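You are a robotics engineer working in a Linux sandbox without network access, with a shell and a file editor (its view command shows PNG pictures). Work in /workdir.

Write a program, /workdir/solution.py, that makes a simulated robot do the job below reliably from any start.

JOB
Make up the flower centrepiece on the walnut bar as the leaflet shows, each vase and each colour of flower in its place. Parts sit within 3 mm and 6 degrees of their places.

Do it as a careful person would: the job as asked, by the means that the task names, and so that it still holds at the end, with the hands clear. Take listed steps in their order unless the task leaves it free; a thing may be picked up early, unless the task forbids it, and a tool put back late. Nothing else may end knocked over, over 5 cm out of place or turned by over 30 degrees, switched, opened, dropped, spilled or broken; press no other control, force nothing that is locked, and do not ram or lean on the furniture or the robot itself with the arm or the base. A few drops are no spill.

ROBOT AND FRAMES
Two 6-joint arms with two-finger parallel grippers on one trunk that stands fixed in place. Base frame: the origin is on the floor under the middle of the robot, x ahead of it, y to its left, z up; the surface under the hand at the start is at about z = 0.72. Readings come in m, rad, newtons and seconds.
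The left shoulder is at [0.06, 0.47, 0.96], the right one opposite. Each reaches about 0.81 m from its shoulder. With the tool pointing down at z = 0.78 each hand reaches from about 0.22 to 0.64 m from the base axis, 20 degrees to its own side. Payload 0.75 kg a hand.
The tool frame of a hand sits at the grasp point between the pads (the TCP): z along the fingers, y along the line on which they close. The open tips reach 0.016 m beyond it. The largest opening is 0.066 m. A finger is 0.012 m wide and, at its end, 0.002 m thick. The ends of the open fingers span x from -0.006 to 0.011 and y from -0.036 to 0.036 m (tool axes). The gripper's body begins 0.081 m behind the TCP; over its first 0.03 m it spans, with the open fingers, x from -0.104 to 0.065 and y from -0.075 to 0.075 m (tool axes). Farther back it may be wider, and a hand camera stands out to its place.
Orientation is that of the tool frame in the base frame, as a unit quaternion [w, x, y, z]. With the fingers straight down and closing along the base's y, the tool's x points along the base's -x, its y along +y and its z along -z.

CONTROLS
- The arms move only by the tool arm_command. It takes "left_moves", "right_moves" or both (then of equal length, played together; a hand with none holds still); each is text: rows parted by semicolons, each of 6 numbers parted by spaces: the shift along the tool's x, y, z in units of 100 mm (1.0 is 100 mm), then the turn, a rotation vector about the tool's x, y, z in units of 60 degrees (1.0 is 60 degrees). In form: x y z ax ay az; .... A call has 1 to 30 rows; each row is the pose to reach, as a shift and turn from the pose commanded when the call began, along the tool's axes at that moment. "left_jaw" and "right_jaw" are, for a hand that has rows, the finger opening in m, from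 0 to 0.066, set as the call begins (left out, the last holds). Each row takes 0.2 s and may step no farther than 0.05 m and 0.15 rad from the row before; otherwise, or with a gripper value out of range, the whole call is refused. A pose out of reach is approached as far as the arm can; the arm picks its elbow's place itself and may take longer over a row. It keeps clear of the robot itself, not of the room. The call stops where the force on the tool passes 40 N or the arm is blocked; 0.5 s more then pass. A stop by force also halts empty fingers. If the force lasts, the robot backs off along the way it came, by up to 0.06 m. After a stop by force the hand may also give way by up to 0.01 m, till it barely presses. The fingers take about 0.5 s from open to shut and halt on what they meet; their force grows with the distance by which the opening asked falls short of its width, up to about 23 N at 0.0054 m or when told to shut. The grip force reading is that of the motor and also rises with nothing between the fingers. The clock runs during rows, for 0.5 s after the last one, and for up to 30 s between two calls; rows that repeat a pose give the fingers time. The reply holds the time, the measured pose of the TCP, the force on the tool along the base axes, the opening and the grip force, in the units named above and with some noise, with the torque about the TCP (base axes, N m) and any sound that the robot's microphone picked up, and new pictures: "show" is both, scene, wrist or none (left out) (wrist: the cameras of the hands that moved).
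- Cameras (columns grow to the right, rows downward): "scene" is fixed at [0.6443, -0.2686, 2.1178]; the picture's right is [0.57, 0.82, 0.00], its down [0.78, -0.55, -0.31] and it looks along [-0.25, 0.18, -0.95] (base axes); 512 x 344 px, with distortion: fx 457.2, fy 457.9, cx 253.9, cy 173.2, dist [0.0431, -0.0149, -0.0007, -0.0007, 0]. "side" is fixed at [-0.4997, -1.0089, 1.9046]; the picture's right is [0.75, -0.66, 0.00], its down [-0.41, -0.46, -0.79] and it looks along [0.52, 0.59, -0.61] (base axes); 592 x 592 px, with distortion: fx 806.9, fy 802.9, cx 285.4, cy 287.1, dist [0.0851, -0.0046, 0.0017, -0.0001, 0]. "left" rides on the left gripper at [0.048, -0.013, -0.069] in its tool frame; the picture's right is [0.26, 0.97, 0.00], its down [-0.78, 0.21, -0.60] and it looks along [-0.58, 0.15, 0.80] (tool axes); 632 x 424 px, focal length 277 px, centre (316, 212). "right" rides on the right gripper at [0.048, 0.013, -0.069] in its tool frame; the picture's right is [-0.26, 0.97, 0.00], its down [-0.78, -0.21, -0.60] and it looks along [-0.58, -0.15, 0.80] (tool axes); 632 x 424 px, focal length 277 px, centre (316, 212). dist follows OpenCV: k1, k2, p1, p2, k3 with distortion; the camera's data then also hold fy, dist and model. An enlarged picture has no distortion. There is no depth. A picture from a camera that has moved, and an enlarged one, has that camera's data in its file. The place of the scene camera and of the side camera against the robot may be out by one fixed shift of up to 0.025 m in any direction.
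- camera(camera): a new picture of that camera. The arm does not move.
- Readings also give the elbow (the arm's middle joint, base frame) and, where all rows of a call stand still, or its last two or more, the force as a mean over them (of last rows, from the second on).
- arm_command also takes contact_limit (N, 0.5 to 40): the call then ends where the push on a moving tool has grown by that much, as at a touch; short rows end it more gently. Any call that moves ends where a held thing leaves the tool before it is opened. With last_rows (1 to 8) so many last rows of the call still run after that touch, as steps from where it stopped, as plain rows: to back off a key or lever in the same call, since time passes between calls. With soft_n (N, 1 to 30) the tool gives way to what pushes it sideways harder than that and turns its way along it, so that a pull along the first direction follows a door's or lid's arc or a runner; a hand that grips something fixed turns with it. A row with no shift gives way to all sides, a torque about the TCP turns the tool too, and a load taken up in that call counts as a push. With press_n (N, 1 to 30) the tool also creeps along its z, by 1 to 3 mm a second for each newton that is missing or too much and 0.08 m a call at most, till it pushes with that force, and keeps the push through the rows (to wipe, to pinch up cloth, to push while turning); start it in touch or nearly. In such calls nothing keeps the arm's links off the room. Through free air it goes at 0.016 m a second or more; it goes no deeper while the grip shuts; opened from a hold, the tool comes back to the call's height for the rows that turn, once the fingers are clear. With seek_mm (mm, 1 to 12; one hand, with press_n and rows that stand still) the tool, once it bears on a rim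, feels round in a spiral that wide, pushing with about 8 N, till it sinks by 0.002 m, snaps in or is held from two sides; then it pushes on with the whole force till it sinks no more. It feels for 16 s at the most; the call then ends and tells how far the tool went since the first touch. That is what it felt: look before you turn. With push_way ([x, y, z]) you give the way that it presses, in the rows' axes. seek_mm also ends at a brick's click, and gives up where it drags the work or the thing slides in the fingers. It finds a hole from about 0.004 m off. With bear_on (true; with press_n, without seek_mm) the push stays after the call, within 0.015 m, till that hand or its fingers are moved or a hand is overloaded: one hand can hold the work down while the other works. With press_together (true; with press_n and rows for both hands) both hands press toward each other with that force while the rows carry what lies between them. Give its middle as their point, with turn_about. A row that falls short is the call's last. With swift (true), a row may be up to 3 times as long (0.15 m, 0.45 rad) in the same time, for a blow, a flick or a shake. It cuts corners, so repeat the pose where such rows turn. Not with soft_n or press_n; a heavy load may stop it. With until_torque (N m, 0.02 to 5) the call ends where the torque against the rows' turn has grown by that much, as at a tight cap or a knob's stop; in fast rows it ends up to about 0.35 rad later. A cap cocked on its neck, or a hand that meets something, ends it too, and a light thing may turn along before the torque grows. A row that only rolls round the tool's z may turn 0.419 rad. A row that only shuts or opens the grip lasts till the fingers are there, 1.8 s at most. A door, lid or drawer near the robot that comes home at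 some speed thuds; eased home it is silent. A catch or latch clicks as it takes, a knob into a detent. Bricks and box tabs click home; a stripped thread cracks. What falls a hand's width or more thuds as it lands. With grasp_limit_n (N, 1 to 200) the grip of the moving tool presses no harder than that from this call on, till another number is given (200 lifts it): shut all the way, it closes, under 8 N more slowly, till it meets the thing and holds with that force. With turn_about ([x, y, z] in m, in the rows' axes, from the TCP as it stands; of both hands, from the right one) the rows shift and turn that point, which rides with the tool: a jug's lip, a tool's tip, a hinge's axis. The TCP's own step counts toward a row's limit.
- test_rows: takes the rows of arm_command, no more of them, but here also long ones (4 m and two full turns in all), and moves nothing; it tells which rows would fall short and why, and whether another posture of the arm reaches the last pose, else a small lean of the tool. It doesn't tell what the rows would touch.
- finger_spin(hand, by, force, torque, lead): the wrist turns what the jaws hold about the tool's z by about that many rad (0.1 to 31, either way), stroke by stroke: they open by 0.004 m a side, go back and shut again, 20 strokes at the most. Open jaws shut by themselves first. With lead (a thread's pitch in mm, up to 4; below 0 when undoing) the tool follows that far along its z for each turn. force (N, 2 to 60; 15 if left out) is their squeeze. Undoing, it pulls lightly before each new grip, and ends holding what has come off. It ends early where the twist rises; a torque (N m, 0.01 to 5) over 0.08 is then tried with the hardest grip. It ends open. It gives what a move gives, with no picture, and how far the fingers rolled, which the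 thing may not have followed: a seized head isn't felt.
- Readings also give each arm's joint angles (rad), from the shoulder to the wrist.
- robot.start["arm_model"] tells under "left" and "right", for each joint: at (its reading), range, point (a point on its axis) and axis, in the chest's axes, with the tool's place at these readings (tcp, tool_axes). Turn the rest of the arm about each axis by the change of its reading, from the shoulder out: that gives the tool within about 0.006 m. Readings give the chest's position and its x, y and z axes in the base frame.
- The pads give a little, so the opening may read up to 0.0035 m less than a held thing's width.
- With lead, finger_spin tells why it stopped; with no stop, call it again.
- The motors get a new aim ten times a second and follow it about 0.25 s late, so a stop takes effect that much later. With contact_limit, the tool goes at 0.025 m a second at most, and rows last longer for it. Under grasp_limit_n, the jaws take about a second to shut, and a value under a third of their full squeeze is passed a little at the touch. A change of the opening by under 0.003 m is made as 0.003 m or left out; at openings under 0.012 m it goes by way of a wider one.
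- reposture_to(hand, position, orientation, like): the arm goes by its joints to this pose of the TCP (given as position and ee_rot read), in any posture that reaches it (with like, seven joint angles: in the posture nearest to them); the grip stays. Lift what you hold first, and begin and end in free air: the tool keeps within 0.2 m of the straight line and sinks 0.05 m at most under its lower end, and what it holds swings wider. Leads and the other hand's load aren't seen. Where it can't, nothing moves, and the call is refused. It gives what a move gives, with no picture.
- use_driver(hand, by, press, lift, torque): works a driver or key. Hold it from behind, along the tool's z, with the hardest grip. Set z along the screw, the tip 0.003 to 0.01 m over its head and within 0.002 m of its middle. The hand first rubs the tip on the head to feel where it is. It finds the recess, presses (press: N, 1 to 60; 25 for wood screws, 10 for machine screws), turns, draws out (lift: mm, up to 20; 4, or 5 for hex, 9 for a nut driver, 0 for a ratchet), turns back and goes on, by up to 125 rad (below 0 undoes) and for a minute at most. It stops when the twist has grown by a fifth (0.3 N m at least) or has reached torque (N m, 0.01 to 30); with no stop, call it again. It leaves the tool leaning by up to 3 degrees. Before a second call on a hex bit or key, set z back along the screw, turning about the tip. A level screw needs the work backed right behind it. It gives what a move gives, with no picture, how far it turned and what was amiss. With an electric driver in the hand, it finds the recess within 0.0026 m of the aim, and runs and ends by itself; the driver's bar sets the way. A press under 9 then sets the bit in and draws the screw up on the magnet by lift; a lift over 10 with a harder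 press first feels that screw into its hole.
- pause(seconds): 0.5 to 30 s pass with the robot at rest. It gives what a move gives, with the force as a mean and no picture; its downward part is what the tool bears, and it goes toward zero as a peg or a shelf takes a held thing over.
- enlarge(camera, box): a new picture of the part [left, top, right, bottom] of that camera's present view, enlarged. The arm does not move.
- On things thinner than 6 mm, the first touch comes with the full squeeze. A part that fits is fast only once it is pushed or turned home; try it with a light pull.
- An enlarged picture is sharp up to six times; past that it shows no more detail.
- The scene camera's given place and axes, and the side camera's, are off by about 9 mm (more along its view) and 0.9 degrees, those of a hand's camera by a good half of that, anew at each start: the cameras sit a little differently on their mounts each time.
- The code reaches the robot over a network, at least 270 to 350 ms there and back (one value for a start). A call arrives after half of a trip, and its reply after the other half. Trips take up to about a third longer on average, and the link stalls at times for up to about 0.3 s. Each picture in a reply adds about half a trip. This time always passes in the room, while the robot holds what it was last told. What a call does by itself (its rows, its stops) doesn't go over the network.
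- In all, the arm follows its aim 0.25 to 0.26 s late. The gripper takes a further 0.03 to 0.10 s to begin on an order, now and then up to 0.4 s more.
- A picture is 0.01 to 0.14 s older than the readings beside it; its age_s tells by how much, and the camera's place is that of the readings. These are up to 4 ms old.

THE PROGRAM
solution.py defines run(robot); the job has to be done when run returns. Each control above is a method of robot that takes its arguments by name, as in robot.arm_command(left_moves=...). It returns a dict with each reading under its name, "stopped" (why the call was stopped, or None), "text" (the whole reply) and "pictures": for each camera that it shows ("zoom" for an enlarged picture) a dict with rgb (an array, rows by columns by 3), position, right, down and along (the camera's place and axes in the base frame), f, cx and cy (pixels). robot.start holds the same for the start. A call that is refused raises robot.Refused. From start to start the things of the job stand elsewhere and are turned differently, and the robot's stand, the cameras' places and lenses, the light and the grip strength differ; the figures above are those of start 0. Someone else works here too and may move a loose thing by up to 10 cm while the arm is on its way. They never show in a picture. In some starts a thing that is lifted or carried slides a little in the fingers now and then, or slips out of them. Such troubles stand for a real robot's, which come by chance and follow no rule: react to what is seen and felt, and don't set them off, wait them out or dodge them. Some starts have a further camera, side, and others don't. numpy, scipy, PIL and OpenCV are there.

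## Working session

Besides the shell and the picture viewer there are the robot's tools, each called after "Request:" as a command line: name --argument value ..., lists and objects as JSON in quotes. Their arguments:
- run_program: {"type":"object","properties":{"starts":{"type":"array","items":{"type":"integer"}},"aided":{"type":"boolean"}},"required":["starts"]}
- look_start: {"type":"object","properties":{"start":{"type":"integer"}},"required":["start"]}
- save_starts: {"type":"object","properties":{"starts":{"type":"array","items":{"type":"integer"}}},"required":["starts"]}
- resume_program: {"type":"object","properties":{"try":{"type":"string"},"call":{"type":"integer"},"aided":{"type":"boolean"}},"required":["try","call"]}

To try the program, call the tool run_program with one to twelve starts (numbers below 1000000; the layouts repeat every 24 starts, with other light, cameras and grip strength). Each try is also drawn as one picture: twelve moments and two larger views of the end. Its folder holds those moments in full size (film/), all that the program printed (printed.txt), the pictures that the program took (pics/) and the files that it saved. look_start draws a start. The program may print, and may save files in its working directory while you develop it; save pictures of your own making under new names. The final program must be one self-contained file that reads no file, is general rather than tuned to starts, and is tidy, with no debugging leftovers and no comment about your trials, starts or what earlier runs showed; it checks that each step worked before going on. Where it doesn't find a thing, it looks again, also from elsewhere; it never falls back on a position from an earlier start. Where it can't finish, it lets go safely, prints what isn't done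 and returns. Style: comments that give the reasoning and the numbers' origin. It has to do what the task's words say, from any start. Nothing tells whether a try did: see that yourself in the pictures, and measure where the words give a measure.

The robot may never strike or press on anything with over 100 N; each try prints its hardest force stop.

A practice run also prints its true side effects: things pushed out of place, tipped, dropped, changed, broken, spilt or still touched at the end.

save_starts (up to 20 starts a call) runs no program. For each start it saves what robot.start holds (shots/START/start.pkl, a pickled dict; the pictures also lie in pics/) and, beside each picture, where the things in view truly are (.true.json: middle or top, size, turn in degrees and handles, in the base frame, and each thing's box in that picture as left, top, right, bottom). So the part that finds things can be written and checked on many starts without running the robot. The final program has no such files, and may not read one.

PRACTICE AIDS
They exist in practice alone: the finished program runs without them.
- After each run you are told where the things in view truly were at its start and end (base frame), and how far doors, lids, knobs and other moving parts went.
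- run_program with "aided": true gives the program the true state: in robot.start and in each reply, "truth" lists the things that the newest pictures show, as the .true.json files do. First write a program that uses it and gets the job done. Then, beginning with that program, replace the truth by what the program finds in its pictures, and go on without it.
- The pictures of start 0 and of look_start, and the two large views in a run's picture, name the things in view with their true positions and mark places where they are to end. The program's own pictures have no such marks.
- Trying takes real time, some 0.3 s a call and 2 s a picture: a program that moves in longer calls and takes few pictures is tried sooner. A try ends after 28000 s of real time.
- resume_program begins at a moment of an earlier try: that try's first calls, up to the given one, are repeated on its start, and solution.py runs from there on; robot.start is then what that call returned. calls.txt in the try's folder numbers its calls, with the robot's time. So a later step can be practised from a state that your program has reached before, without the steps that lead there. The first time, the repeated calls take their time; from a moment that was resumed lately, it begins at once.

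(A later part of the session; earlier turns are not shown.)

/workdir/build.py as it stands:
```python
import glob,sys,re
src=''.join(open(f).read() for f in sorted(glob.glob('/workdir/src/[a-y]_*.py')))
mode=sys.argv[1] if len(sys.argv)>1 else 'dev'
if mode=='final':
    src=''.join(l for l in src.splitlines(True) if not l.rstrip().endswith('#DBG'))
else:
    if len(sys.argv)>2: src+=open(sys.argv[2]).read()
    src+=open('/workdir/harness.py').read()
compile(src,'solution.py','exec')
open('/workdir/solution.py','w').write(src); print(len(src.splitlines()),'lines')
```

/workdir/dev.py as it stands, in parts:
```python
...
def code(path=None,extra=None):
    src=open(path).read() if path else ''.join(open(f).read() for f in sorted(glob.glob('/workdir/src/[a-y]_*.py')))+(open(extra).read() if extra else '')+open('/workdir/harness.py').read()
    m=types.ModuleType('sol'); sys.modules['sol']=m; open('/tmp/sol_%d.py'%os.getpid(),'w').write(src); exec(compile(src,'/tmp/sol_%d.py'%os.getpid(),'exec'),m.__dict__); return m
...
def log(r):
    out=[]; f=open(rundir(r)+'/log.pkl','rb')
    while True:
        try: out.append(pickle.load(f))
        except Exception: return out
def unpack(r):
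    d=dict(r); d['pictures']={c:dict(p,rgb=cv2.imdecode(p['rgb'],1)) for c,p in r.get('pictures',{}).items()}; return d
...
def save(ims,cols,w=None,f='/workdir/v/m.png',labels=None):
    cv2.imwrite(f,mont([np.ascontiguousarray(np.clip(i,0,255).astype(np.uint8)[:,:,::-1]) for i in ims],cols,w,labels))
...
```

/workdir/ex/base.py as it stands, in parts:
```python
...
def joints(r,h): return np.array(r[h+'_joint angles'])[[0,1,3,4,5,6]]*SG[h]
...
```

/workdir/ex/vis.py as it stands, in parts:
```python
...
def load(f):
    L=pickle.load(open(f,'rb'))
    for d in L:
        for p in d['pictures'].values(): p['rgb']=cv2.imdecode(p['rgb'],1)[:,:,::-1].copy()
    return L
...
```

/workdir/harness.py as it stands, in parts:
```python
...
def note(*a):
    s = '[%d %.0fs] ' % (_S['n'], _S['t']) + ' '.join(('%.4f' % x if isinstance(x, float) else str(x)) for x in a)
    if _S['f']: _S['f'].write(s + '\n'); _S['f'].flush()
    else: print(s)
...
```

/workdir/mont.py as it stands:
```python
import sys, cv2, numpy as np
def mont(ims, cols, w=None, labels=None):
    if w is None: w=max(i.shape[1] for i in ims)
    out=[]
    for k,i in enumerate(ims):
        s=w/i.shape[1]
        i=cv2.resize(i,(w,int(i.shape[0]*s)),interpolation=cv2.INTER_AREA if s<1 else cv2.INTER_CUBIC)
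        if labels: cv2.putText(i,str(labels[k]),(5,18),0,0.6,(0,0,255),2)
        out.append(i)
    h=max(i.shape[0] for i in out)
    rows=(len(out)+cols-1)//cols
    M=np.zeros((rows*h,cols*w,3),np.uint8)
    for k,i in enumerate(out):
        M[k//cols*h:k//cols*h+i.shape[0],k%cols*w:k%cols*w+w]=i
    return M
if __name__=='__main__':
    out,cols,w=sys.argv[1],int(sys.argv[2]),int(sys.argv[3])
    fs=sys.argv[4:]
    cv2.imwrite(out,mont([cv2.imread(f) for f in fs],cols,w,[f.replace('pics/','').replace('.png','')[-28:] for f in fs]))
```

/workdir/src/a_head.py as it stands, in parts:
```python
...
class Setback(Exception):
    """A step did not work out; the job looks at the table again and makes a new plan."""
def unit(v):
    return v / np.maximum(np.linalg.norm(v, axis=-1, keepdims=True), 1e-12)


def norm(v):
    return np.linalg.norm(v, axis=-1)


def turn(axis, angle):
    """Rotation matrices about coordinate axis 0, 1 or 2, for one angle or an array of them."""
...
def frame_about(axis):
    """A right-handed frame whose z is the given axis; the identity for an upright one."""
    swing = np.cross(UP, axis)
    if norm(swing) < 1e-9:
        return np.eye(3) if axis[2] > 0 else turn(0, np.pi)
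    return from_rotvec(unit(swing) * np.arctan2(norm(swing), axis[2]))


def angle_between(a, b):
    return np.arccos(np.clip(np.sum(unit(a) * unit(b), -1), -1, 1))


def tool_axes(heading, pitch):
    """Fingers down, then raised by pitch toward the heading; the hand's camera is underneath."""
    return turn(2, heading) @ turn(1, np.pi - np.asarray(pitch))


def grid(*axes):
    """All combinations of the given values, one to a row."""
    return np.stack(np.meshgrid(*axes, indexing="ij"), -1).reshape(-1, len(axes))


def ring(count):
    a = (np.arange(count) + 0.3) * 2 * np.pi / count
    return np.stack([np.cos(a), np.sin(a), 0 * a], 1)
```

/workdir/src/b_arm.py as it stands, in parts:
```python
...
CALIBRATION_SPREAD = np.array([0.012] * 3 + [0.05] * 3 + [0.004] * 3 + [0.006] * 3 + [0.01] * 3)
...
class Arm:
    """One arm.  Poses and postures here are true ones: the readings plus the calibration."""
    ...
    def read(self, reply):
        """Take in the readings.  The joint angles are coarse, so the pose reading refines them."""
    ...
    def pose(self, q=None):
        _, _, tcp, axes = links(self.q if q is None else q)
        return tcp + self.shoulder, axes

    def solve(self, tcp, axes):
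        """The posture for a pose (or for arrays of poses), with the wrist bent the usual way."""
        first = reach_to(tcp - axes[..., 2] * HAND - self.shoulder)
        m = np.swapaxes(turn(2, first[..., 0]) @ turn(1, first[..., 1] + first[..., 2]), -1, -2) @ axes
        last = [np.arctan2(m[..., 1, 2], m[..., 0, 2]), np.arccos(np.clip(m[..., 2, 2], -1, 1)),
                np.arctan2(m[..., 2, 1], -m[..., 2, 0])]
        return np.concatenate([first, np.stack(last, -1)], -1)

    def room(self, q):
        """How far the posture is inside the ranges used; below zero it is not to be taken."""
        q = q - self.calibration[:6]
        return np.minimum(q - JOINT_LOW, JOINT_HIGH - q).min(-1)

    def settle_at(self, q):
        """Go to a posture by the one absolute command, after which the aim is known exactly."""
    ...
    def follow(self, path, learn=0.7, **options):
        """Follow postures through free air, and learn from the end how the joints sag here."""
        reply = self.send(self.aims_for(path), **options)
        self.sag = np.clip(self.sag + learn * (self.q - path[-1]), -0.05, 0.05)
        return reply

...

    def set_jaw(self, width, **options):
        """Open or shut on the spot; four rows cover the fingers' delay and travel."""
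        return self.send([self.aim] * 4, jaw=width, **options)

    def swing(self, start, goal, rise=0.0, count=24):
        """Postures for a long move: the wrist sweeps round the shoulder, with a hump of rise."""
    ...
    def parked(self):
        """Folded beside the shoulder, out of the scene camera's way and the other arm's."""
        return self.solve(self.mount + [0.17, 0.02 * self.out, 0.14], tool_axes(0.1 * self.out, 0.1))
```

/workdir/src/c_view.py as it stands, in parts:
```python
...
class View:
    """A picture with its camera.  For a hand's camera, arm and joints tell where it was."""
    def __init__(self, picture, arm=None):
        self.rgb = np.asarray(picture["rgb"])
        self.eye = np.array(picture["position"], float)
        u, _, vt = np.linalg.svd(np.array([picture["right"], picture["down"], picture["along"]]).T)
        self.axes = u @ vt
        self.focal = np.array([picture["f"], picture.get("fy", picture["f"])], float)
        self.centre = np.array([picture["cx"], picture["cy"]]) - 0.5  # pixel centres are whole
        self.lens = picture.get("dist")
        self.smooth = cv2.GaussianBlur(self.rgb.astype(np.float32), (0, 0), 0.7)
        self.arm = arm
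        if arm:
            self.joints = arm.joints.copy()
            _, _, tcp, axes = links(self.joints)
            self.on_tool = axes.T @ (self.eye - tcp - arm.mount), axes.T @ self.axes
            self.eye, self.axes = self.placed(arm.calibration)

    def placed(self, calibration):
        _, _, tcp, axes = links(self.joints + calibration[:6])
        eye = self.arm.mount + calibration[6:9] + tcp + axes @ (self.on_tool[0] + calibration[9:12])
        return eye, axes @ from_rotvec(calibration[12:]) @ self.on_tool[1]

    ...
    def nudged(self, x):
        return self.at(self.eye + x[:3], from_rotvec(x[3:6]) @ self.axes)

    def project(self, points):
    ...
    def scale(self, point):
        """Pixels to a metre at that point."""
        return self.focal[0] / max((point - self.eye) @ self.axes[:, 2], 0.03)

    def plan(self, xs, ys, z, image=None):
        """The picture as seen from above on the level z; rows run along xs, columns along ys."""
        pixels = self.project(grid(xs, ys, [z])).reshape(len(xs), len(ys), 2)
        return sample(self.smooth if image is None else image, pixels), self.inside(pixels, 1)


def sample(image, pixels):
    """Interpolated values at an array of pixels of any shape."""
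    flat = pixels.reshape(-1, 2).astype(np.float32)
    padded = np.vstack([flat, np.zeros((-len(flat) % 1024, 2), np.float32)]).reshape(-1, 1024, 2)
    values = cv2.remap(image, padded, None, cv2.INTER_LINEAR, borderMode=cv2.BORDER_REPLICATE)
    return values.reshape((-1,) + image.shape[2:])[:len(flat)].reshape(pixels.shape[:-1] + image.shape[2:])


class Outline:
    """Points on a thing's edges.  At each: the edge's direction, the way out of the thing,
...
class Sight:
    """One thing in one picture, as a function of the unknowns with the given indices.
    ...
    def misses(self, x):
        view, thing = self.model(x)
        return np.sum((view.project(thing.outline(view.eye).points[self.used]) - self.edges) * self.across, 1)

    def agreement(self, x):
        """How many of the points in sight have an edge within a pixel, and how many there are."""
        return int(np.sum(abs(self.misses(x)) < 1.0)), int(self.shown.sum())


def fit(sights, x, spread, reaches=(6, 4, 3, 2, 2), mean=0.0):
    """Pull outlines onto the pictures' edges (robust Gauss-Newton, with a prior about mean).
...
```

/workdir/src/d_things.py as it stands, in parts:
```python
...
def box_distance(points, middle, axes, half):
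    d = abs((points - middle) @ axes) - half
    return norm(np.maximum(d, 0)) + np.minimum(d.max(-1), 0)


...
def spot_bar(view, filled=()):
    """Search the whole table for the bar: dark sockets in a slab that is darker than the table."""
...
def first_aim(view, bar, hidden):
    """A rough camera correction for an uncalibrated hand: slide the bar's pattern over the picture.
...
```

View /workdir/v/m.png

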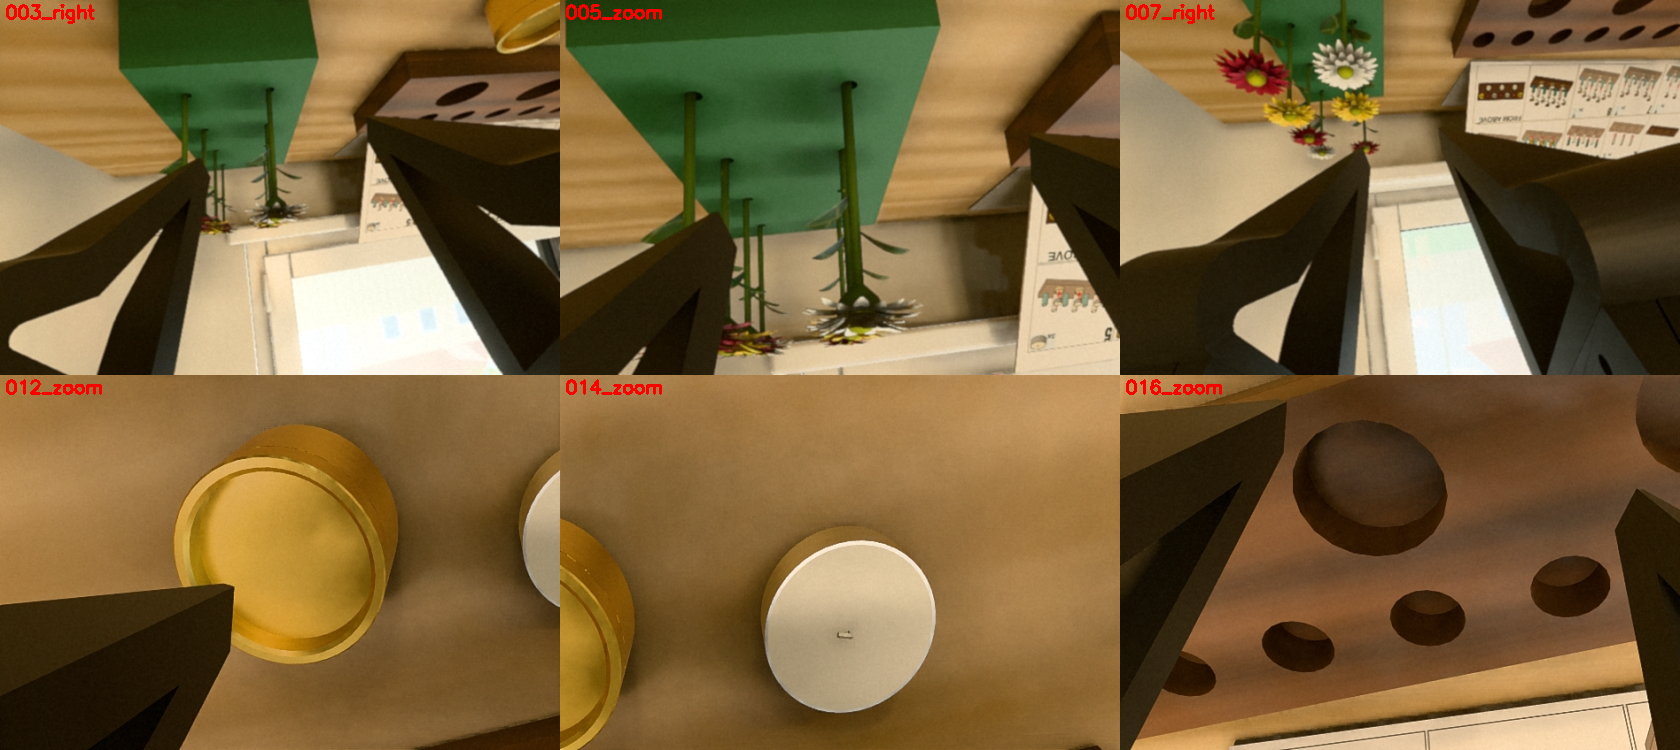

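```bash
cd /workdir && cat > src/e_parts.py <<'E'


# Radius and height of each kind of part, and the radius of the ring that shows on its top.
SHAPES = {"tall": (0.013, 0.105, 0.009), "short": (0.013, 0.075, 0.009),
          "cup": (0.023, 0.035, 0.0204), "tealight": (0.019, 0.015, 0.0), "flower": (0.002, 0.134, 0.0)}
HEAD_RADIUS, HEAD_HEIGHT = 0.021, 0.018


def cylinder_distance(points, foot, axis, radius, low, high):
    along = (points - foot) @ axis
    out = np.sqrt(np.maximum(np.sum((points - foot) ** 2, -1) - along ** 2, 0)) - radius
    beyond = np.maximum(low - along, along - high)
    return np.hypot(np.maximum(out, 0), np.maximum(beyond, 0)) + np.minimum(np.maximum(out, beyond), 0)


class Part:
    """A vase, cup, tealight or flower: a cylinder from its foot along its axis."""

    def __init__(self, kind, foot, axis=UP, colour=None):
        self.kind, self.colour = kind, colour
        self.foot, self.axis = np.array(foot, float), np.array(axis, float)
        self.radius, self.height, self.mouth = SHAPES[kind]
        self.sunk = 0.0  # how much of its lower end is out of sight in a hole

    @property
    def top(self):
        return self.foot + self.height * self.axis

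    def at(self, foot, axis):
        other = copy.copy(self)
        other.foot, other.axis = foot, axis
        return other

    def moved(self, x):
        """Shifted by x[:3], and tipped about its middle by x[3:5]."""
        axis = unit(self.axis + frame_about(self.axis)[:, :2] @ x[3:5])
        return self.at(self.foot + x[:3] + (self.axis - axis) * self.height / 2, axis)

    def distance(self, points):
        d = cylinder_distance(points, self.foot, self.axis, self.radius, 0, self.height)
        if self.kind == "flower":
            d = np.minimum(d, cylinder_distance(points, self.foot, self.axis, HEAD_RADIUS,
                                                self.height - HEAD_HEIGHT, self.height))
        return d

    def outline(self, eye):
        flower = self.kind == "flower"
        offset = eye - self.foot
        rise = offset @ self.axis
        toward = unit(offset - rise * self.axis)
        side = np.cross(self.axis, toward)
        cos = min(self.radius / (offset @ toward), 1.0)
        heights = np.arange(0.003, self.height - (0.025 if flower else 0.002), 0.002)
        pieces = []
        for sign in (1, -1):
            out = cos * toward + sign * np.sqrt(1 - cos ** 2) * side
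            pieces.append((self.foot + self.radius * out + heights[:, None] * self.axis, self.axis, out,
                           0, (heights > self.sunk + 0.002) & (cos < 0.7)))
        out = ring(8 if flower else int(self.radius / 0.0004)) @ np.array([toward, side, self.axis])
        along, near = np.cross(self.axis, out), out @ toward > cos + 0.15
        pieces.append((self.foot + self.radius * out, along, out, 0, (near | (rise < 0)) & (self.sunk == 0)))
        if not flower:
            pieces.append((self.top + (self.radius - 0.0003) * out - 0.0003 * self.axis, along, out,
                           0, ~near if rise > self.height else near))
        if self.mouth:
            pieces.append((self.top + self.mouth * out, along, out, 0, rise - self.height > 0.3 * (offset @ toward)))
        return Outline(pieces)


class Box:
    def __init__(self, middle, axes, half):
        self.middle, self.axes, self.half = np.array(middle), axes, np.array(half)

    def distance(self, points):
        return box_distance(points, self.middle, self.axes, self.half)


# The gripper behind its fingers, in tool axes (middle, half size), measured in the other hand's
# pictures: the fingers' rail, the camera, the bracket on the other side, and the wrist.
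HAND_BOXES = [([0.0025, 0, -0.087], [0.0225, 0.075, 0.019]), ([0.050, 0, -0.083], [0.015, 0.027, 0.020]),
              ([-0.06, 0, -0.112], [0.06, 0.025, 0.026]), ([0, 0, -0.17], [0.035, 0.04, 0.065])]
FINGER_TIP = 0.016


def finger_section(back):
    """Half the width and the thickness of a finger, that far back from its tip."""
    return np.minimum(0.006 + 0.38 * back, 0.031), np.minimum(0.002 + 0.39 * back, 0.026)


class Hand:
    """A gripper as something that stands in the way."""

    def __init__(self, tcp, axes, width, own_camera=False):
        self.tcp, self.axes, self.width = tcp, axes, width
        self.boxes = [] if own_camera else HAND_BOXES

    def distance(self, points):
        p = (points - self.tcp) @ self.axes
        back, y = FINGER_TIP - p[..., 2], abs(p[..., 1]) - self.width / 2
        half, thick = finger_section(back)
        d = np.max([-back, back - 0.084, -y, 0.93 * (y - thick), 0.93 * (abs(p[..., 0]) - half)], 0)
        for middle, size in self.boxes:
            d = np.minimum(d, box_distance(p, middle, np.eye(3), size))
        return d


def hand_points(width):
    """Points over the gripper's surface in tool axes, closest together near the finger tips."""
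    points = []
    for back in (0, 0.004, 0.008, 0.013, 0.019, 0.026, 0.034, 0.043, 0.053, 0.063, 0.073, 0.083):
        half, thick = finger_section(back)
        section = grid(np.linspace(-half, half, 3 if back < 0.02 else 5), [width / 2, width / 2 + thick],
                       [FINGER_TIP - back])
        points += [section, section * [1, -1, 1]]
    for middle, size in HAND_BOXES:
        cells = grid(*[np.linspace(-1, 1, int(2 * s / 0.02) + 2) for s in size])
        points.append(middle + cells[abs(cells).max(1) == 1] * size)
    return np.vstack(points)


def nearest(solids, points):
    return np.min([solid.distance(points) for solid in solids], 0)


def shadow(eye, solids, margin=0.002):
    """A test for points that the solids hide from the eye."""
    def hidden(points):
        ray = eye - points
        steps = np.minimum(np.arange(0.002, 0.45, 0.004), norm(ray)[:, None] - 0.02)
        probes = points[:, None] + unit(ray)[:, None] * steps[..., None]
        return nearest(solids, probes).min(1) < margin if solids else np.zeros(len(points), bool)
    return hidden


def finger_mask(view, margin):
    """The pixels of a hand's picture that its own fingers cover."""
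    mask = np.zeros(view.rgb.shape[:2], np.uint8)
    tcp, axes = view.arm.pose(view.joints + view.arm.calibration[:6])
    for sign in (1, -1):
        points = hand_points(view.width)[:200]
        points = tcp + points[(points[:, 1] * sign > 0) & (points[:, 2] > -0.06)] @ axes.T
        pixels = view.project(points[(points - view.eye) @ view.axes[:, 2] > 0.004])
        hull = cv2.convexHull(np.clip(pixels, -5000, 5000).astype(np.int32))
        cv2.fillConvexPoly(mask, hull, 1)
        cv2.polylines(mask, [hull], True, 1, 2 * margin)
    return mask > 0
E
python3 - <<'E'
s=open('/workdir/src/c_view.py').read()
s=s.replace("self.joints = arm.joints.copy()\n","self.joints, self.width = arm.joints.copy(), arm.width\n")
open('/workdir/src/c_view.py','w').write(s)
E
cat > src/f_calib.py <<'E'


# -------------------------------------------------------------------------------- calibration

CAMERA_IN_TOOL = np.array([0.048, 0, -0.069])
FREE_CAMERA = np.array([0.03] * 3 + [0.1] * 3)  # a spread that leaves a camera's pose to the picture


def camera_ahead(arm, q):
    """Where the hand's camera would be in these postures, and which way it would look."""
    tcp, axes = arm.pose(q)
    return tcp + axes @ (CAMERA_IN_TOOL - [0, 0.013 * arm.out, 0]), axes @ unit(np.array([-0.58, 0.15 * arm.out, 0.80]))


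def calibration_postures(arm, bar, count):
    """Postures high over everything from which the bar is in full view, as unlike as possible.

    The first looks straight at the bar with the fingers down, which is the easiest to recognise.
    """
    chance = np.random.default_rng(0)
    tcp = bar.top + chance.uniform([-0.36, -0.3, 0.185], [0.0, 0.3, 0.30], (6000, 3))
    bearing = np.arctan2(*(bar.top - tcp).T[1::-1])
    axes = tool_axes(bearing + chance.uniform(-1.3, 1.3, 6000), chance.uniform(-0.45, 0.65, 6000))
    q = arm.solve(tcp, axes @ turn(0, chance.uniform(-0.4, 0.4, 6000)))
    eye, ahead = camera_ahead(arm, q)
    off_centre = angle_between(bar.top - eye, ahead)
    # The fingers cover the far half of the picture, so the bar has to lie on the near side.
    near_side = np.einsum("ni,nij->nj", unit(bar.top - eye), arm.pose(q)[1])[:, 0] > -0.5
    good = (arm.room(q) > 0.1) & (off_centre < 0.55) & near_side & (norm(bar.top - eye) < 0.42)
    good &= (abs(q[:, 3]) < 1.3) & (abs(q[:, 5]) < 2.0) & (arm.pose(q)[0][:, 1] * arm.out > -0.15)
    q, ease = q[good], (off_centre + angle_between(axes[..., 2], -UP) + 2 * norm(bar.top - eye))[good]
    chosen = [q[ease.argmin()]]
    while len(chosen) < count:
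        chosen.append(q[np.min([norm((q - c) * [3, 2, 1.5, 1, 1.5, 0.7]) for c in chosen], 0).argmax()])
    route = chosen[:1]
    rest = chosen[1:]
    while rest:
        route.append(rest.pop(int(np.argmin([norm(c - route[-1]) for c in rest]))))
    return route


def lock_on(view, bar):
    """Match the bar in a hand's picture with the camera's pose left free; None if that fails."""
    mask = finger_mask(view, 14)
    covered = mask.astype(np.float32)
    for search in (False, True):
        start = view.nudged(first_aim(view, bar, mask)) if search else view
        sight = Sight(lambda x: (start.nudged(x), bar), range(6),
                      lambda points: sample(covered, start.project(points)) > 0)
        x, _ = fit([sight], np.zeros(6), FREE_CAMERA, (8, 6, 4, 3, 2, 2))
        agreed, shown = sight.agreement(x)
        note("lock", view.arm.side, search, agreed, shown, x)  #DBG
        if agreed > max(120, 0.68 * shown):
            return sight
    return None


def adjust(arms, bar, sights, x, reaches):
    """Fit both arms' calibrations (15 numbers each) and the bar's place (3) to all the pictures."""
    for view, sight in sights:
        first = 15 * arms.index(view.arm)
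        sight.model = lambda x, v=view, i=first: (v.at(*v.placed(x[i:i + 15])), bar.moved(x[30:]))
        sight.unknowns = list(range(first, first + 15)) + [30, 31, 32]
    x, _ = fit([sight for _, sight in sights], x, np.r_[CALIBRATION_SPREAD, CALIBRATION_SPREAD, 0.02, 0.02, 0.03],
               reaches)
    for i, arm in enumerate(arms):
        arm.calibration = x[15 * i:15 * i + 15]
    return x


def calibrate(arms, bar):
    """Show the bar to each hand from many postures; returns the bar's true place."""
    x, sights = np.zeros(33), []
    for arm in arms:
        for q in calibration_postures(arm, bar.moved(x[30:]), 10):
            arm.follow(arm.swing(arm.q, q, count=int(abs(q - arm.q).max() / 0.15) + 3))
            view = arm.look()
            sight = lock_on(view, bar.moved(x[30:]))
            if sight:
                sights.append((view, sight))
                x = adjust(arms, bar, sights, x, (0, 0))
        arm.follow(arm.swing(arm.q, arm.parked()))
    if any(sum(view.arm is arm for view, _ in sights) < 6 for arm in arms):
        raise Setback("too few pictures of the bar to calibrate on")
    x = adjust(arms, bar, sights, x, (0, 2, 2))
    agreed, shown = np.sum([sight.agreement(x) for _, sight in sights], 0)
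    note("calibrated", agreed, shown, np.median(abs(np.concatenate([s.misses(x) for _, s in sights]))), x)  #DBG
    if agreed < 0.6 * shown:
        raise Setback("the pictures of the bar do not agree")
    return bar.moved(x[30:])
E
python3 - <<'E'
s=open('/workdir/src/b_arm.py').read()
s=s.replace('''    def set_jaw(self''','''    def look(self, point=None, size=None):
        """A picture from rest; enlarged to show that much around a point, if one is given."""
        if point is None:
            reply = self.robot.arm_command(**{self.side + "_moves": "0 0 0 0 0 0", "show": "wrist"})
            self.read(reply)
            self.view = View(reply["pictures"][self.side], self)
            return self.view
        self.read(self.robot.pause(seconds=0.5))
        self.view.joints = self.joints
        box = self.view.at(*self.view.placed(self.calibration)).box_around(point, size)
        return View(self.robot.enlarge(camera=self.side, box=box)["pictures"]["zoom"], self)

    def set_jaw(self''')
open('/workdir/src/b_arm.py','w').write(s)
s=open('/workdir/src/c_view.py').read()
s=s.replace('''    def plan(self''','''    def box_around(self, point, size):
        """The part of the picture that shows a ball of that size; at most six times enlarged."""
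        whole = np.array(self.rgb.shape[1::-1])
        half = whole / 2 * np.clip(size * self.scale(point) / whole[1], 1 / 6, 1)
        middle = np.clip(self.project(point), half, whole - half)
        return np.round(np.r_[middle - half, middle + half]).astype(int).tolist()

    def plan(self''')
open('/workdir/src/c_view.py','w').write(s)
E
cat > ex/t1.py <<'E'

def run(robot):
    arms=[Arm(robot,'left'),Arm(robot,'right')]
    for a in arms: a.settle_at(a.parked())
    scene=View(robot.camera(camera='scene')['pictures']['scene'])
    bar=spot_bar(scene)
    bar=calibrate(arms,bar)
    note('bar',bar.place)
    print('bar',bar.place)
    scene=View(robot.camera(camera='scene')['pictures']['scene'])
    for p in [(.5,-.03),(.35,.3),(.55,.3),(.35,0),(.35,-.33),(.55,-.33),(.7,-.03)]:
        robot.enlarge(camera='scene',box=scene.box_around(np.array([*p,.76]),.34))
    # leaflet
    a=arms[0]
    a.follow(a.swing(a.q,a.solve(bar.top+[-.12,.03,.2],tool_axes(-.15,.15)))); a.look()
    a.look(bar.top+[.17,0,.03],.25)
    a.follow(a.swing(a.q,a.parked()))
    a=arms[1]
    a.follow(a.swing(a.q,a.solve(np.array([.3,-.35,1.0]),tool_axes(-.5,.15)))); a.look()
    a.follow(a.swing(a.q,a.parked()))
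E
python3 build.py dev ex/t1.py && python3 - <<'E'
import dev,pickle,numpy as np,json,time
S=dev.code(extra='/workdir/ex/t1.py')
class R: pass
for i in range(24):
    r=R(); r.start=pickle.load(open(f'/workdir/shots/{i}/start.pkl','rb'))
    T=[t for t in json.load(open(f'/workdir/shots/{i}/pics/000_scene.true.json'))['things'] if 'bar' in t['name']]
    v=S.View(r.start['pictures']['scene']); t=time.time(); S.note=lambda *a: print(a[1].round(2),end=' ')
    b=S.spot_bar(v)
    a=S.Arm(r,'left'); a2=S.Arm(r,'right')
    print(i, None if b is None else (b.place[:2]-T[0]['centre'][:2], np.degrees(b.place[2])-T[0]['yaw']) if T else '?', round(time.time()-t,1), b and [len(S.calibration_postures(x,b,10)) for x in (a,a2)])
print(np.array(S.calibration_postures(a,b,10)))
print(a.parked(), a.pose(a.parked()))
E
```

```text
855 lines
0.58 0 (array([-0.021, -0.019]), np.float64(-1.0)) 0.7 [10, 10]
0.61 1 (array([-0.01 , -0.017]), np.float64(1.0)) 0.7 [10, 10]
0.65 2 (array([-0.006, -0.016]), np.float64(0.0)) 0.7 [10, 10]
0.65 3 (array([ 0.008, -0.013]), np.float64(1.0)) 0.7 [10, 10]
0.66 4 (array([-0.029,  0.012]), np.float64(-1.0)) 0.8 [10, 10]
0.45 5 (array([0.011, 0.008]), np.float64(1.0)) 0.7 [10, 10]
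0.43 6 (array([-0.009,  0.018]), np.float64(-1.0)) 0.8 [10, 10]
0.75 7 (array([-0.007,  0.003]), np.float64(1.0)) 0.7 [10, 10]
0.65 8 (array([ 0.002, -0.006]), np.float64(0.0)) 0.8 [10, 10]
0.72 9 (array([-0.012,  0.008]), np.float64(0.0)) 0.8 [10, 10]
0.41 10 (array([-0.016,  0.015]), np.float64(0.0)) 0.8 [10, 10]
0.7 11 (array([-0.017, -0.017]), np.float64(0.0)) 0.8 [10, 10]
0.56 12 (array([-0.016, -0.021]), np.float64(0.0)) 0.8 [10, 10]
0.46 13 (array([-0.018, -0.02 ]), np.float64(1.0)) 0.7 [10, 10]
0.71 14 (array([0.   , 0.004]), np.float64(1.0)) 0.8 [10, 10]
0.71 15 (array([-0.01 ,  0.014]), np.float64(-1.0)) 0.8 [10, 10]
0.33 16 (array([-0.021,  0.027]), np.float64(-1.0)) 0.8 [10, 10]
0.5 17 (array([0.003, 0.033]), np.float64(0.0)) 0.7 [10, 10]
0.38 18 (array([ 0.02 , -0.018]), np.float64(-2.0)) 0.7 [10, 10]
0.44 19 (array([0.009, 0.001]), np.float64(-1.0)) 0.7 [10, 10]
0.71 20 (array([-0.02 ,  0.013]), np.float64(1.0)) 0.7 [10, 10]
0.75 21 (array([ 0.002, -0.01 ]), np.float64(0.0)) 0.7 [10, 10]
0.54 22 (array([0.003, 0.004]), np.float64(-1.0)) 0.7 [10, 10]
0.62 23 (array([-0.012, -0.011]), np.float64(-2.0)) 0.8 [10, 10]
[[-0.6793  0.7559  0.79   -0.0337  1.5505  1.4587]
 [-0.4199  0.3252  1.6387 -0.6862  1.2654  1.6459]
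 [-1.0224  0.2298  1.7176  0.3144  1.2534  0.9376]
 [-0.6518 -0.1285  2.2777 -0.6886  0.477   0.6287]
 [-0.8315  0.1124  1.9124 -0.4261  0.7797 -1.2596]
 [-1.283   0.4307  1.3533  0.1188  0.9401 -0.6993]
 [-0.8089  0.6678  1.0349 -0.3279  1.189  -1.5507]
 [-1.331   0.927   0.5968  0.5778  1.3667 -1.7632]
 [-1.2812  0.0706  2.0568  0.7663  0.7681 -1.8402]
 [-1.1668  0.7089  0.671   0.2905  1.8063  0.0721]]
[ 0.1194 -0.6754  2.0197 -0.0019  1.6974  0.019 ] (array([0.23  , 0.49  , 1.0998]), array([[-0.99  , -0.0998,  0.0993],
       [-0.0993,  0.995 ,  0.01  ],
       [-0.0998,  0.    , -0.995 ]]))
```

Request:
run_program --starts '[2,3,5,16]'

```text
start 2: the program ran to its end; ended at 147 s after 61 calls; force stops 0; side effects: none; picture: runs/010_start2/film.png
truly, at the start (base frame, m): walnut bar middle [0.47, -0.028, 0.735], turned -104.0 degrees; short bud vase middle [0.439, 0.357, 0.757], turned -109.0 degrees; chrysanthemum middle [0.44, -0.341, 0.795], turned -106.0 degrees; tall bud vase middle [0.513, 0.37, 0.772], turned -66.0 degrees; chrysanthemum middle [0.479, -0.412, 0.795], turned -106.0 degrees; short bud vase middle [0.247, 0.331, 0.757], turned -79.0 degrees; chrysanthemum middle [0.385, -0.326, 0.795], turned -106.0 degrees; tall bud vase middle [0.371, 0.284, 0.772], turned -115.0 degrees; chrysanthemum middle [0.369, -0.381, 0.795], turned -106.0 degrees; short bud vase middle [0.382, 0.218, 0.757], turned -65.0 degrees; chrysanthemum middle [0.534, -0.428, 0.795], turned -106.0 degrees; tall bud vase middle [0.507, 0.235, 0.772], turned -60.0 degrees; chrysanthemum middle [0.549, -0.372, 0.795], turned -106.0 degrees; short bud vase middle [0.448, 0.204, 0.757], turned -105.0 degrees; chrysanthemum middle [0.424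, -0.397, 0.795], turned -106.0 degrees; candle cup middle [0.322, 0.054, 0.737], turned -76.0 degrees
truly, at the end (base frame, m): walnut bar middle [0.47, -0.028, 0.735], turned -104.0 degrees; short bud vase middle [0.439, 0.357, 0.757], turned -109.0 degrees; chrysanthemum middle [0.44, -0.341, 0.795], turned -106.0 degrees; tall bud vase middle [0.513, 0.37, 0.772], turned -66.0 degrees; chrysanthemum middle [0.479, -0.412, 0.795], turned -106.0 degrees; short bud vase middle [0.247, 0.331, 0.757], turned -79.0 degrees; chrysanthemum middle [0.385, -0.326, 0.795], turned -106.0 degrees; tall bud vase middle [0.371, 0.284, 0.772], turned -115.0 degrees; chrysanthemum middle [0.369, -0.381, 0.795], turned -106.0 degrees; short bud vase middle [0.382, 0.218, 0.757], turned -65.0 degrees; chrysanthemum middle [0.534, -0.428, 0.795], turned -106.0 degrees; tall bud vase middle [0.507, 0.235, 0.772], turned -60.0 degrees; chrysanthemum middle [0.549, -0.372, 0.795], turned -106.0 degrees; short bud vase middle [0.448, 0.204, 0.757], turned -105.0 degrees; chrysanthemum middle [0.424, -0.397, 0.795], turned -106.0 degrees; candle cup middle [0.322, 0.054, 0.737], turned -76.0 degrees
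bar [ 0.4727 -0.0388 -1.8396]

start 3: the program ran to its end; ended at 153 s after 61 calls; force stops 0; side effects: none; picture: runs/010_start3/film.png
truly, at the start (base frame, m): walnut bar middle [0.492, -0.057, 0.735], turned -87.0 degrees; short bud vase middle [0.498, 0.377, 0.757], turned -110.0 degrees; chrysanthemum middle [0.384, -0.323, 0.795], turned -91.0 degrees; tall bud vase middle [0.616, 0.325, 0.772], turned -107.0 degrees; chrysanthemum middle [0.44, -0.382, 0.795], turned -91.0 degrees; short bud vase middle [0.417, 0.343, 0.757], turned -100.0 degrees; chrysanthemum middle [0.327, -0.323, 0.795], turned -91.0 degrees; tall bud vase middle [0.467, 0.263, 0.772], turned -74.0 degrees; chrysanthemum middle [0.326, -0.381, 0.795], turned -91.0 degrees; short bud vase middle [0.547, 0.313, 0.757], turned -89.0 degrees; chrysanthemum middle [0.497, -0.383, 0.795], turned -91.0 degrees; tall bud vase middle [0.525, 0.219, 0.772], turned -83.0 degrees; chrysanthemum middle [0.498, -0.325, 0.795], turned -91.0 degrees; short bud vase middle [0.398, 0.236, 0.757], turned -83.0 degrees; chrysanthemum middle [0.383, -0.381, 0.795], turned -91.0 degrees; candle cup middle [0.383, 0.07, 0.737], turned -83.0 degrees
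truly, at the end (base frame, m): walnut bar middle [0.492, -0.057, 0.735], turned -87.0 degrees; short bud vase middle [0.498, 0.377, 0.757], turned -110.0 degrees; chrysanthemum middle [0.384, -0.323, 0.795], turned -91.0 degrees; tall bud vase middle [0.616, 0.325, 0.772], turned -107.0 degrees; chrysanthemum middle [0.44, -0.382, 0.795], turned -91.0 degrees; short bud vase middle [0.417, 0.343, 0.757], turned -100.0 degrees; chrysanthemum middle [0.327, -0.323, 0.795], turned -91.0 degrees; tall bud vase middle [0.467, 0.263, 0.772], turned -74.0 degrees; chrysanthemum middle [0.326, -0.381, 0.795], turned -91.0 degrees; short bud vase middle [0.547, 0.313, 0.757], turned -89.0 degrees; chrysanthemum middle [0.497, -0.383, 0.795], turned -91.0 degrees; tall bud vase middle [0.525, 0.219, 0.772], turned -83.0 degrees; chrysanthemum middle [0.498, -0.325, 0.795], turned -91.0 degrees; short bud vase middle [0.398, 0.236, 0.757], turned -83.0 degrees; chrysanthemum middle [0.383, -0.381, 0.795], turned -91.0 degrees; candle cup middle [0.383, 0.07, 0.737], turned -83.0 degrees
bar [ 0.4913 -0.054  -1.5161]

start 5: the program ran to its end; ended at 158 s after 62 calls; force stops 0; side effects: none; picture: runs/010_start5/film.png
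truly, at the start (base frame, m): walnut bar middle [0.469, -0.026, 0.735], turned -103.0 degrees; short bud vase middle [0.469, 0.321, 0.757], turned -84.0 degrees; chrysanthemum middle [0.38, -0.306, 0.795], turned -91.0 degrees; tall bud vase middle [0.519, 0.387, 0.772], turned -104.0 degrees; chrysanthemum middle [0.436, -0.365, 0.795], turned -91.0 degrees; short bud vase middle [0.326, 0.376, 0.757], turned -119.0 degrees; chrysanthemum middle [0.323, -0.304, 0.795], turned -91.0 degrees; tall bud vase middle [0.405, 0.281, 0.772], turned -82.0 degrees; chrysanthemum middle [0.322, -0.362, 0.795], turned -91.0 degrees; short bud vase middle [0.578, 0.3, 0.757], turned -115.0 degrees; chrysanthemum middle [0.493, -0.366, 0.795], turned -91.0 degrees; tall bud vase middle [0.573, 0.244, 0.772], turned -94.0 degrees; chrysanthemum middle [0.494, -0.308, 0.795], turned -91.0 degrees; short bud vase middle [0.525, 0.205, 0.757], turned -50.0 degrees; chrysanthemum middle [0.379, -0.364, 0.795], turned -91.0 degrees; candle cup middle [0.322, 0.029, 0.737], turned -66.0 degrees
truly, at the end (base frame, m): walnut bar middle [0.469, -0.026, 0.735], turned -103.0 degrees; short bud vase middle [0.469, 0.321, 0.757], turned -84.0 degrees; chrysanthemum middle [0.38, -0.306, 0.795], turned -91.0 degrees; tall bud vase middle [0.519, 0.387, 0.772], turned -104.0 degrees; chrysanthemum middle [0.436, -0.365, 0.795], turned -91.0 degrees; short bud vase middle [0.326, 0.376, 0.757], turned -119.0 degrees; chrysanthemum middle [0.323, -0.304, 0.795], turned -91.0 degrees; tall bud vase middle [0.405, 0.281, 0.772], turned -82.0 degrees; chrysanthemum middle [0.322, -0.362, 0.795], turned -91.0 degrees; short bud vase middle [0.578, 0.3, 0.757], turned -115.0 degrees; chrysanthemum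 middle [0.493, -0.366, 0.795], turned -91.0 degrees; tall bud vase middle [0.573, 0.244, 0.772], turned -94.0 degrees; chrysanthemum middle [0.494, -0.308, 0.795], turned -91.0 degrees; short bud vase middle [0.525, 0.205, 0.757], turned -50.0 degrees; chrysanthemum middle [0.379, -0.364, 0.795], turned -91.0 degrees; candle cup middle [0.322, 0.029, 0.737], turned -66.0 degrees
bar [ 0.4638 -0.0289 -1.8035]

start 16: the program ran to its end; ended at 155 s after 61 calls; force stops 0; side effects: none; picture: runs/010_start16/film.png
truly, at the start (base frame, m): walnut bar middle [0.481, -0.015, 0.735], turned -79.0 degrees; short bud vase middle [0.43, 0.34, 0.757], turned -77.0 degrees; chrysanthemum middle [0.377, -0.338, 0.795], turned -84.0 degrees; tall bud vase middle [0.603, 0.309, 0.772], turned -57.0 degrees; chrysanthemum middle [0.44, -0.39, 0.795], turned -84.0 degrees; short bud vase middle [0.361, 0.336, 0.757], turned -107.0 degrees; chrysanthemum middle [0.321, -0.344, 0.795], turned -84.0 degrees; tall bud vase middle [0.465, 0.266, 0.772], turned -76.0 degrees; chrysanthemum middle [0.327, -0.402, 0.795], turned -84.0 degrees; short bud vase middle [0.49, 0.328, 0.757], turned -70.0 degrees; chrysanthemum middle [0.497, -0.384, 0.795], turned -84.0 degrees; tall bud vase middle [0.418, 0.267, 0.772], turned -92.0 degrees; chrysanthemum middle [0.491, -0.326, 0.795], turned -84.0 degrees; short bud vase middle [0.393, 0.211, 0.757], turned -99.0 degrees; chrysanthemum middle [0.383, -0.396, 0.795], turned -84.0 degrees; candle cup middle [0.301, 0.051, 0.737], turned -75.0 degrees
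truly, at the end (base frame, m): walnut bar middle [0.481, -0.015, 0.735], turned -79.0 degrees; short bud vase middle [0.43, 0.34, 0.757], turned -77.0 degrees; chrysanthemum middle [0.377, -0.338, 0.795], turned -84.0 degrees; tall bud vase middle [0.603, 0.309, 0.772], turned -57.0 degrees; chrysanthemum middle [0.44, -0.39, 0.795], turned -84.0 degrees; short bud vase middle [0.361, 0.336, 0.757], turned -107.0 degrees; chrysanthemum middle [0.321, -0.344, 0.795], turned -84.0 degrees; tall bud vase middle [0.465, 0.266, 0.772], turned -76.0 degrees; chrysanthemum middle [0.327, -0.402, 0.795], turned -84.0 degrees; short bud vase middle [0.49, 0.328, 0.757], turned -70.0 degrees; chrysanthemum middle [0.497, -0.384, 0.795], turned -84.0 degrees; tall bud vase middle [0.418, 0.267, 0.772], turned -92.0 degrees; chrysanthemum middle [0.491, -0.326, 0.795], turned -84.0 degrees; short bud vase middle [0.393, 0.211, 0.757], turned -99.0 degrees; chrysanthemum middle [0.383, -0.396, 0.795], turned -84.0 degrees; candle cup middle [0.301, 0.051, 0.737], turned -75.0 degrees
bar [ 0.4794 -0.0182 -1.3755]
```

```bash
cd /workdir; grep -c lock runs/010*/notes.txt; cut -c1-90 runs/010_start2/notes.txt | head -24; grep -h -A1 -E "calibrated|END" runs/010*/notes.txt | cut -c1-400
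```

```text
runs/010_start16/notes.txt:23
runs/010_start2/notes.txt:22
runs/010_start3/notes.txt:21
runs/010_start5/notes.txt:22
[3 4s] spot_bar 0.6576258 [ 0.464  -0.044  -1.8151]
[5 12s] lock left False 91 391 [ 0.0054  0.0115 -0.0186 -0.0511  0.0245 -0.0101]
[5 12s] lock left True 420 420 [-0.0155 -0.0127  0.0012  0.0246 -0.0346  0.0293]
[7 18s] lock left False 176 179 [ 0.0005  0.0014  0.0016 -0.0055 -0.0026 -0.0008]
[9 22s] lock left False 182 186 [-0.0003  0.0034  0.0004 -0.005   0.0052 -0.0011]
[11 26s] lock left False 477 486 [-0.0002  0.0006 -0.0002 -0.0019  0.0006 -0.0019]
[13 31s] lock left False 357 364 [-0.0005 -0.0006 -0.      0.0017 -0.0029  0.0017]
[15 37s] lock left False 270 272 [ 0.0008 -0.0002  0.0011  0.0006  0.0019 -0.0022]
[17 42s] lock left False 397 399 [-0.0002  0.0002  0.0005 -0.0015  0.0008  0.0011]
[19 46s] lock left False 294 296 [ 0.0001  0.0001  0.     -0.0005  0.0011 -0.0011]
[21 51s] lock left False 458 469 [-0.      0.0005 -0.0002  0.0028  0.0005 -0.0025]
[23 56s] lock left False 265 268 [-0.0003  0.0005  0.0002  0.0004  0.0013  0.0026]
[26 67s] lock right False 109 477 [ 0.0396 -0.0108  0.0155  0.0334  0.1389 -0.0098]
[26 67s] lock right True 469 486 [-0.     -0.0013  0.0146 -0.0069  0.035  -0.0107]
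[28 72s] lock right False 445 466 [-0.0015  0.0006  0.0004 -0.0017  0.0033 -0.003 ]
[30 77s] lock right False 226 226 [ 0.0039  0.0008  0.0008 -0.0083  0.0005  0.0018]
[32 81s] lock right False 372 384 [-0.0013  0.0001  0.0011 -0.0027 -0.0024 -0.0009]
[34 87s] lock right False 439 450 [-0.0007 -0.0017  0.001  -0.0021 -0.0067  0.0016]
[36 91s] lock right False 473 488 [-0.0015  0.0001 -0.0009 -0.0011 -0.0043  0.0011]
[38 96s] lock right False 388 396 [-0.0013  0.0004 -0.0004 -0.004  -0.0043 -0.0004]
[40 100s] lock right False 385 395 [-0.0019  0.0008 -0.0009 -0.0035 -0.0042 -0.0017]
[42 104s] lock right False 390 390 [-0.0017 -0.0002 -0.0012 -0.0004 -0.0036 -0.0022]
[44 110s] lock right False 342 375 [-0.0021  0.0014 -0.0003 -0.0027 -0.0067 -0.0021]
[45 116s] calibrated 7166 7396 0.2103 [ 0.002  -0.0006 -0.0045 -0.0638 -0.0432 -0.1076 -0.
[45 123s] calibrated 7103 7469 0.2757 [-0.001  -0.0047 -0.009  -0.0254 -0.0006 -0.004  -0.0015  0.0023 -0.0044  0.0011 -0.001  -0.0013  0.0046  0.0001 -0.0013 -0.0015 -0.005   0.0097 -0.0133  0.0154  0.0633  0.0007 -0.001   0.0015
 -0.0011 -0.0061 -0.0023  0.0005  0.0014  0.0051  0.0214 -0.0302 -0.0141]
--
[61 155s] END real 69 s cpu 12 s
--
[45 116s] calibrated 7166 7396 0.2103 [ 0.002  -0.0006 -0.0045 -0.0638 -0.0432 -0.1076 -0.0008  0.0001 -0.0012  0.0031  0.0037  0.0012  0.0039  0.003  -0.0061 -0.0041  0.0047  0.0008 -0.0533  0.0284  0.0344  0.0004 -0.0003  0.0015
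  0.0016 -0.0012  0.0037 -0.0087 -0.0038  0.0031  0.0087  0.0052 -0.0245]
--
[61 147s] END real 65 s cpu 11 s
--
[45 120s] calibrated 8179 8231 0.1641 [-0.0012  0.0004  0.0064  0.0285  0.02    0.0091  0.0018 -0.0019  0.0001  0.0007 -0.0027 -0.0026  0.0045  0.0011  0.0006  0.015  -0.0056  0.0058 -0.0272 -0.0177 -0.0294 -0.0014  0.0013 -0.0004
 -0.005  -0.0043  0.0114  0.0013 -0.0057 -0.0022 -0.0087  0.016  -0.0151]
--
[61 152s] END real 66 s cpu 10 s
--
[46 126s] calibrated 6769 7009 0.2721 [ 0.0124 -0.0091 -0.0025 -0.0442  0.0472 -0.0307  0.0039 -0.0017 -0.0036 -0.0065  0.0041 -0.001   0.0008 -0.005  -0.0044  0.017   0.0073  0.0021 -0.069   0.0076 -0.012  -0.0031  0.0021  0.0032
 -0.0094 -0.004   0.0067  0.0018 -0.0105  0.0007 -0.0202 -0.0089  0.0116]
--
[62 158s] END real 67 s cpu 11 s
```

```bash
cd /workdir && python3 - <<'E'
import dev,numpy as np
ims=[]
for r in ('010_start2','010_start3','010_start5','010_start16'):
    L=dev.log(r)
    z=[dev.unpack(x[2])['pictures']['zoom'] for x in L if x[0]=='enlarge'][-1]
    ims.append(z['rgb'][::-1,::-1]); print(z['rgb'].shape)
dev.save(ims,2,800)
E
```

```text
(424, 632, 3)
(424, 632, 3)
(424, 632, 3)
(424, 632, 3)
```

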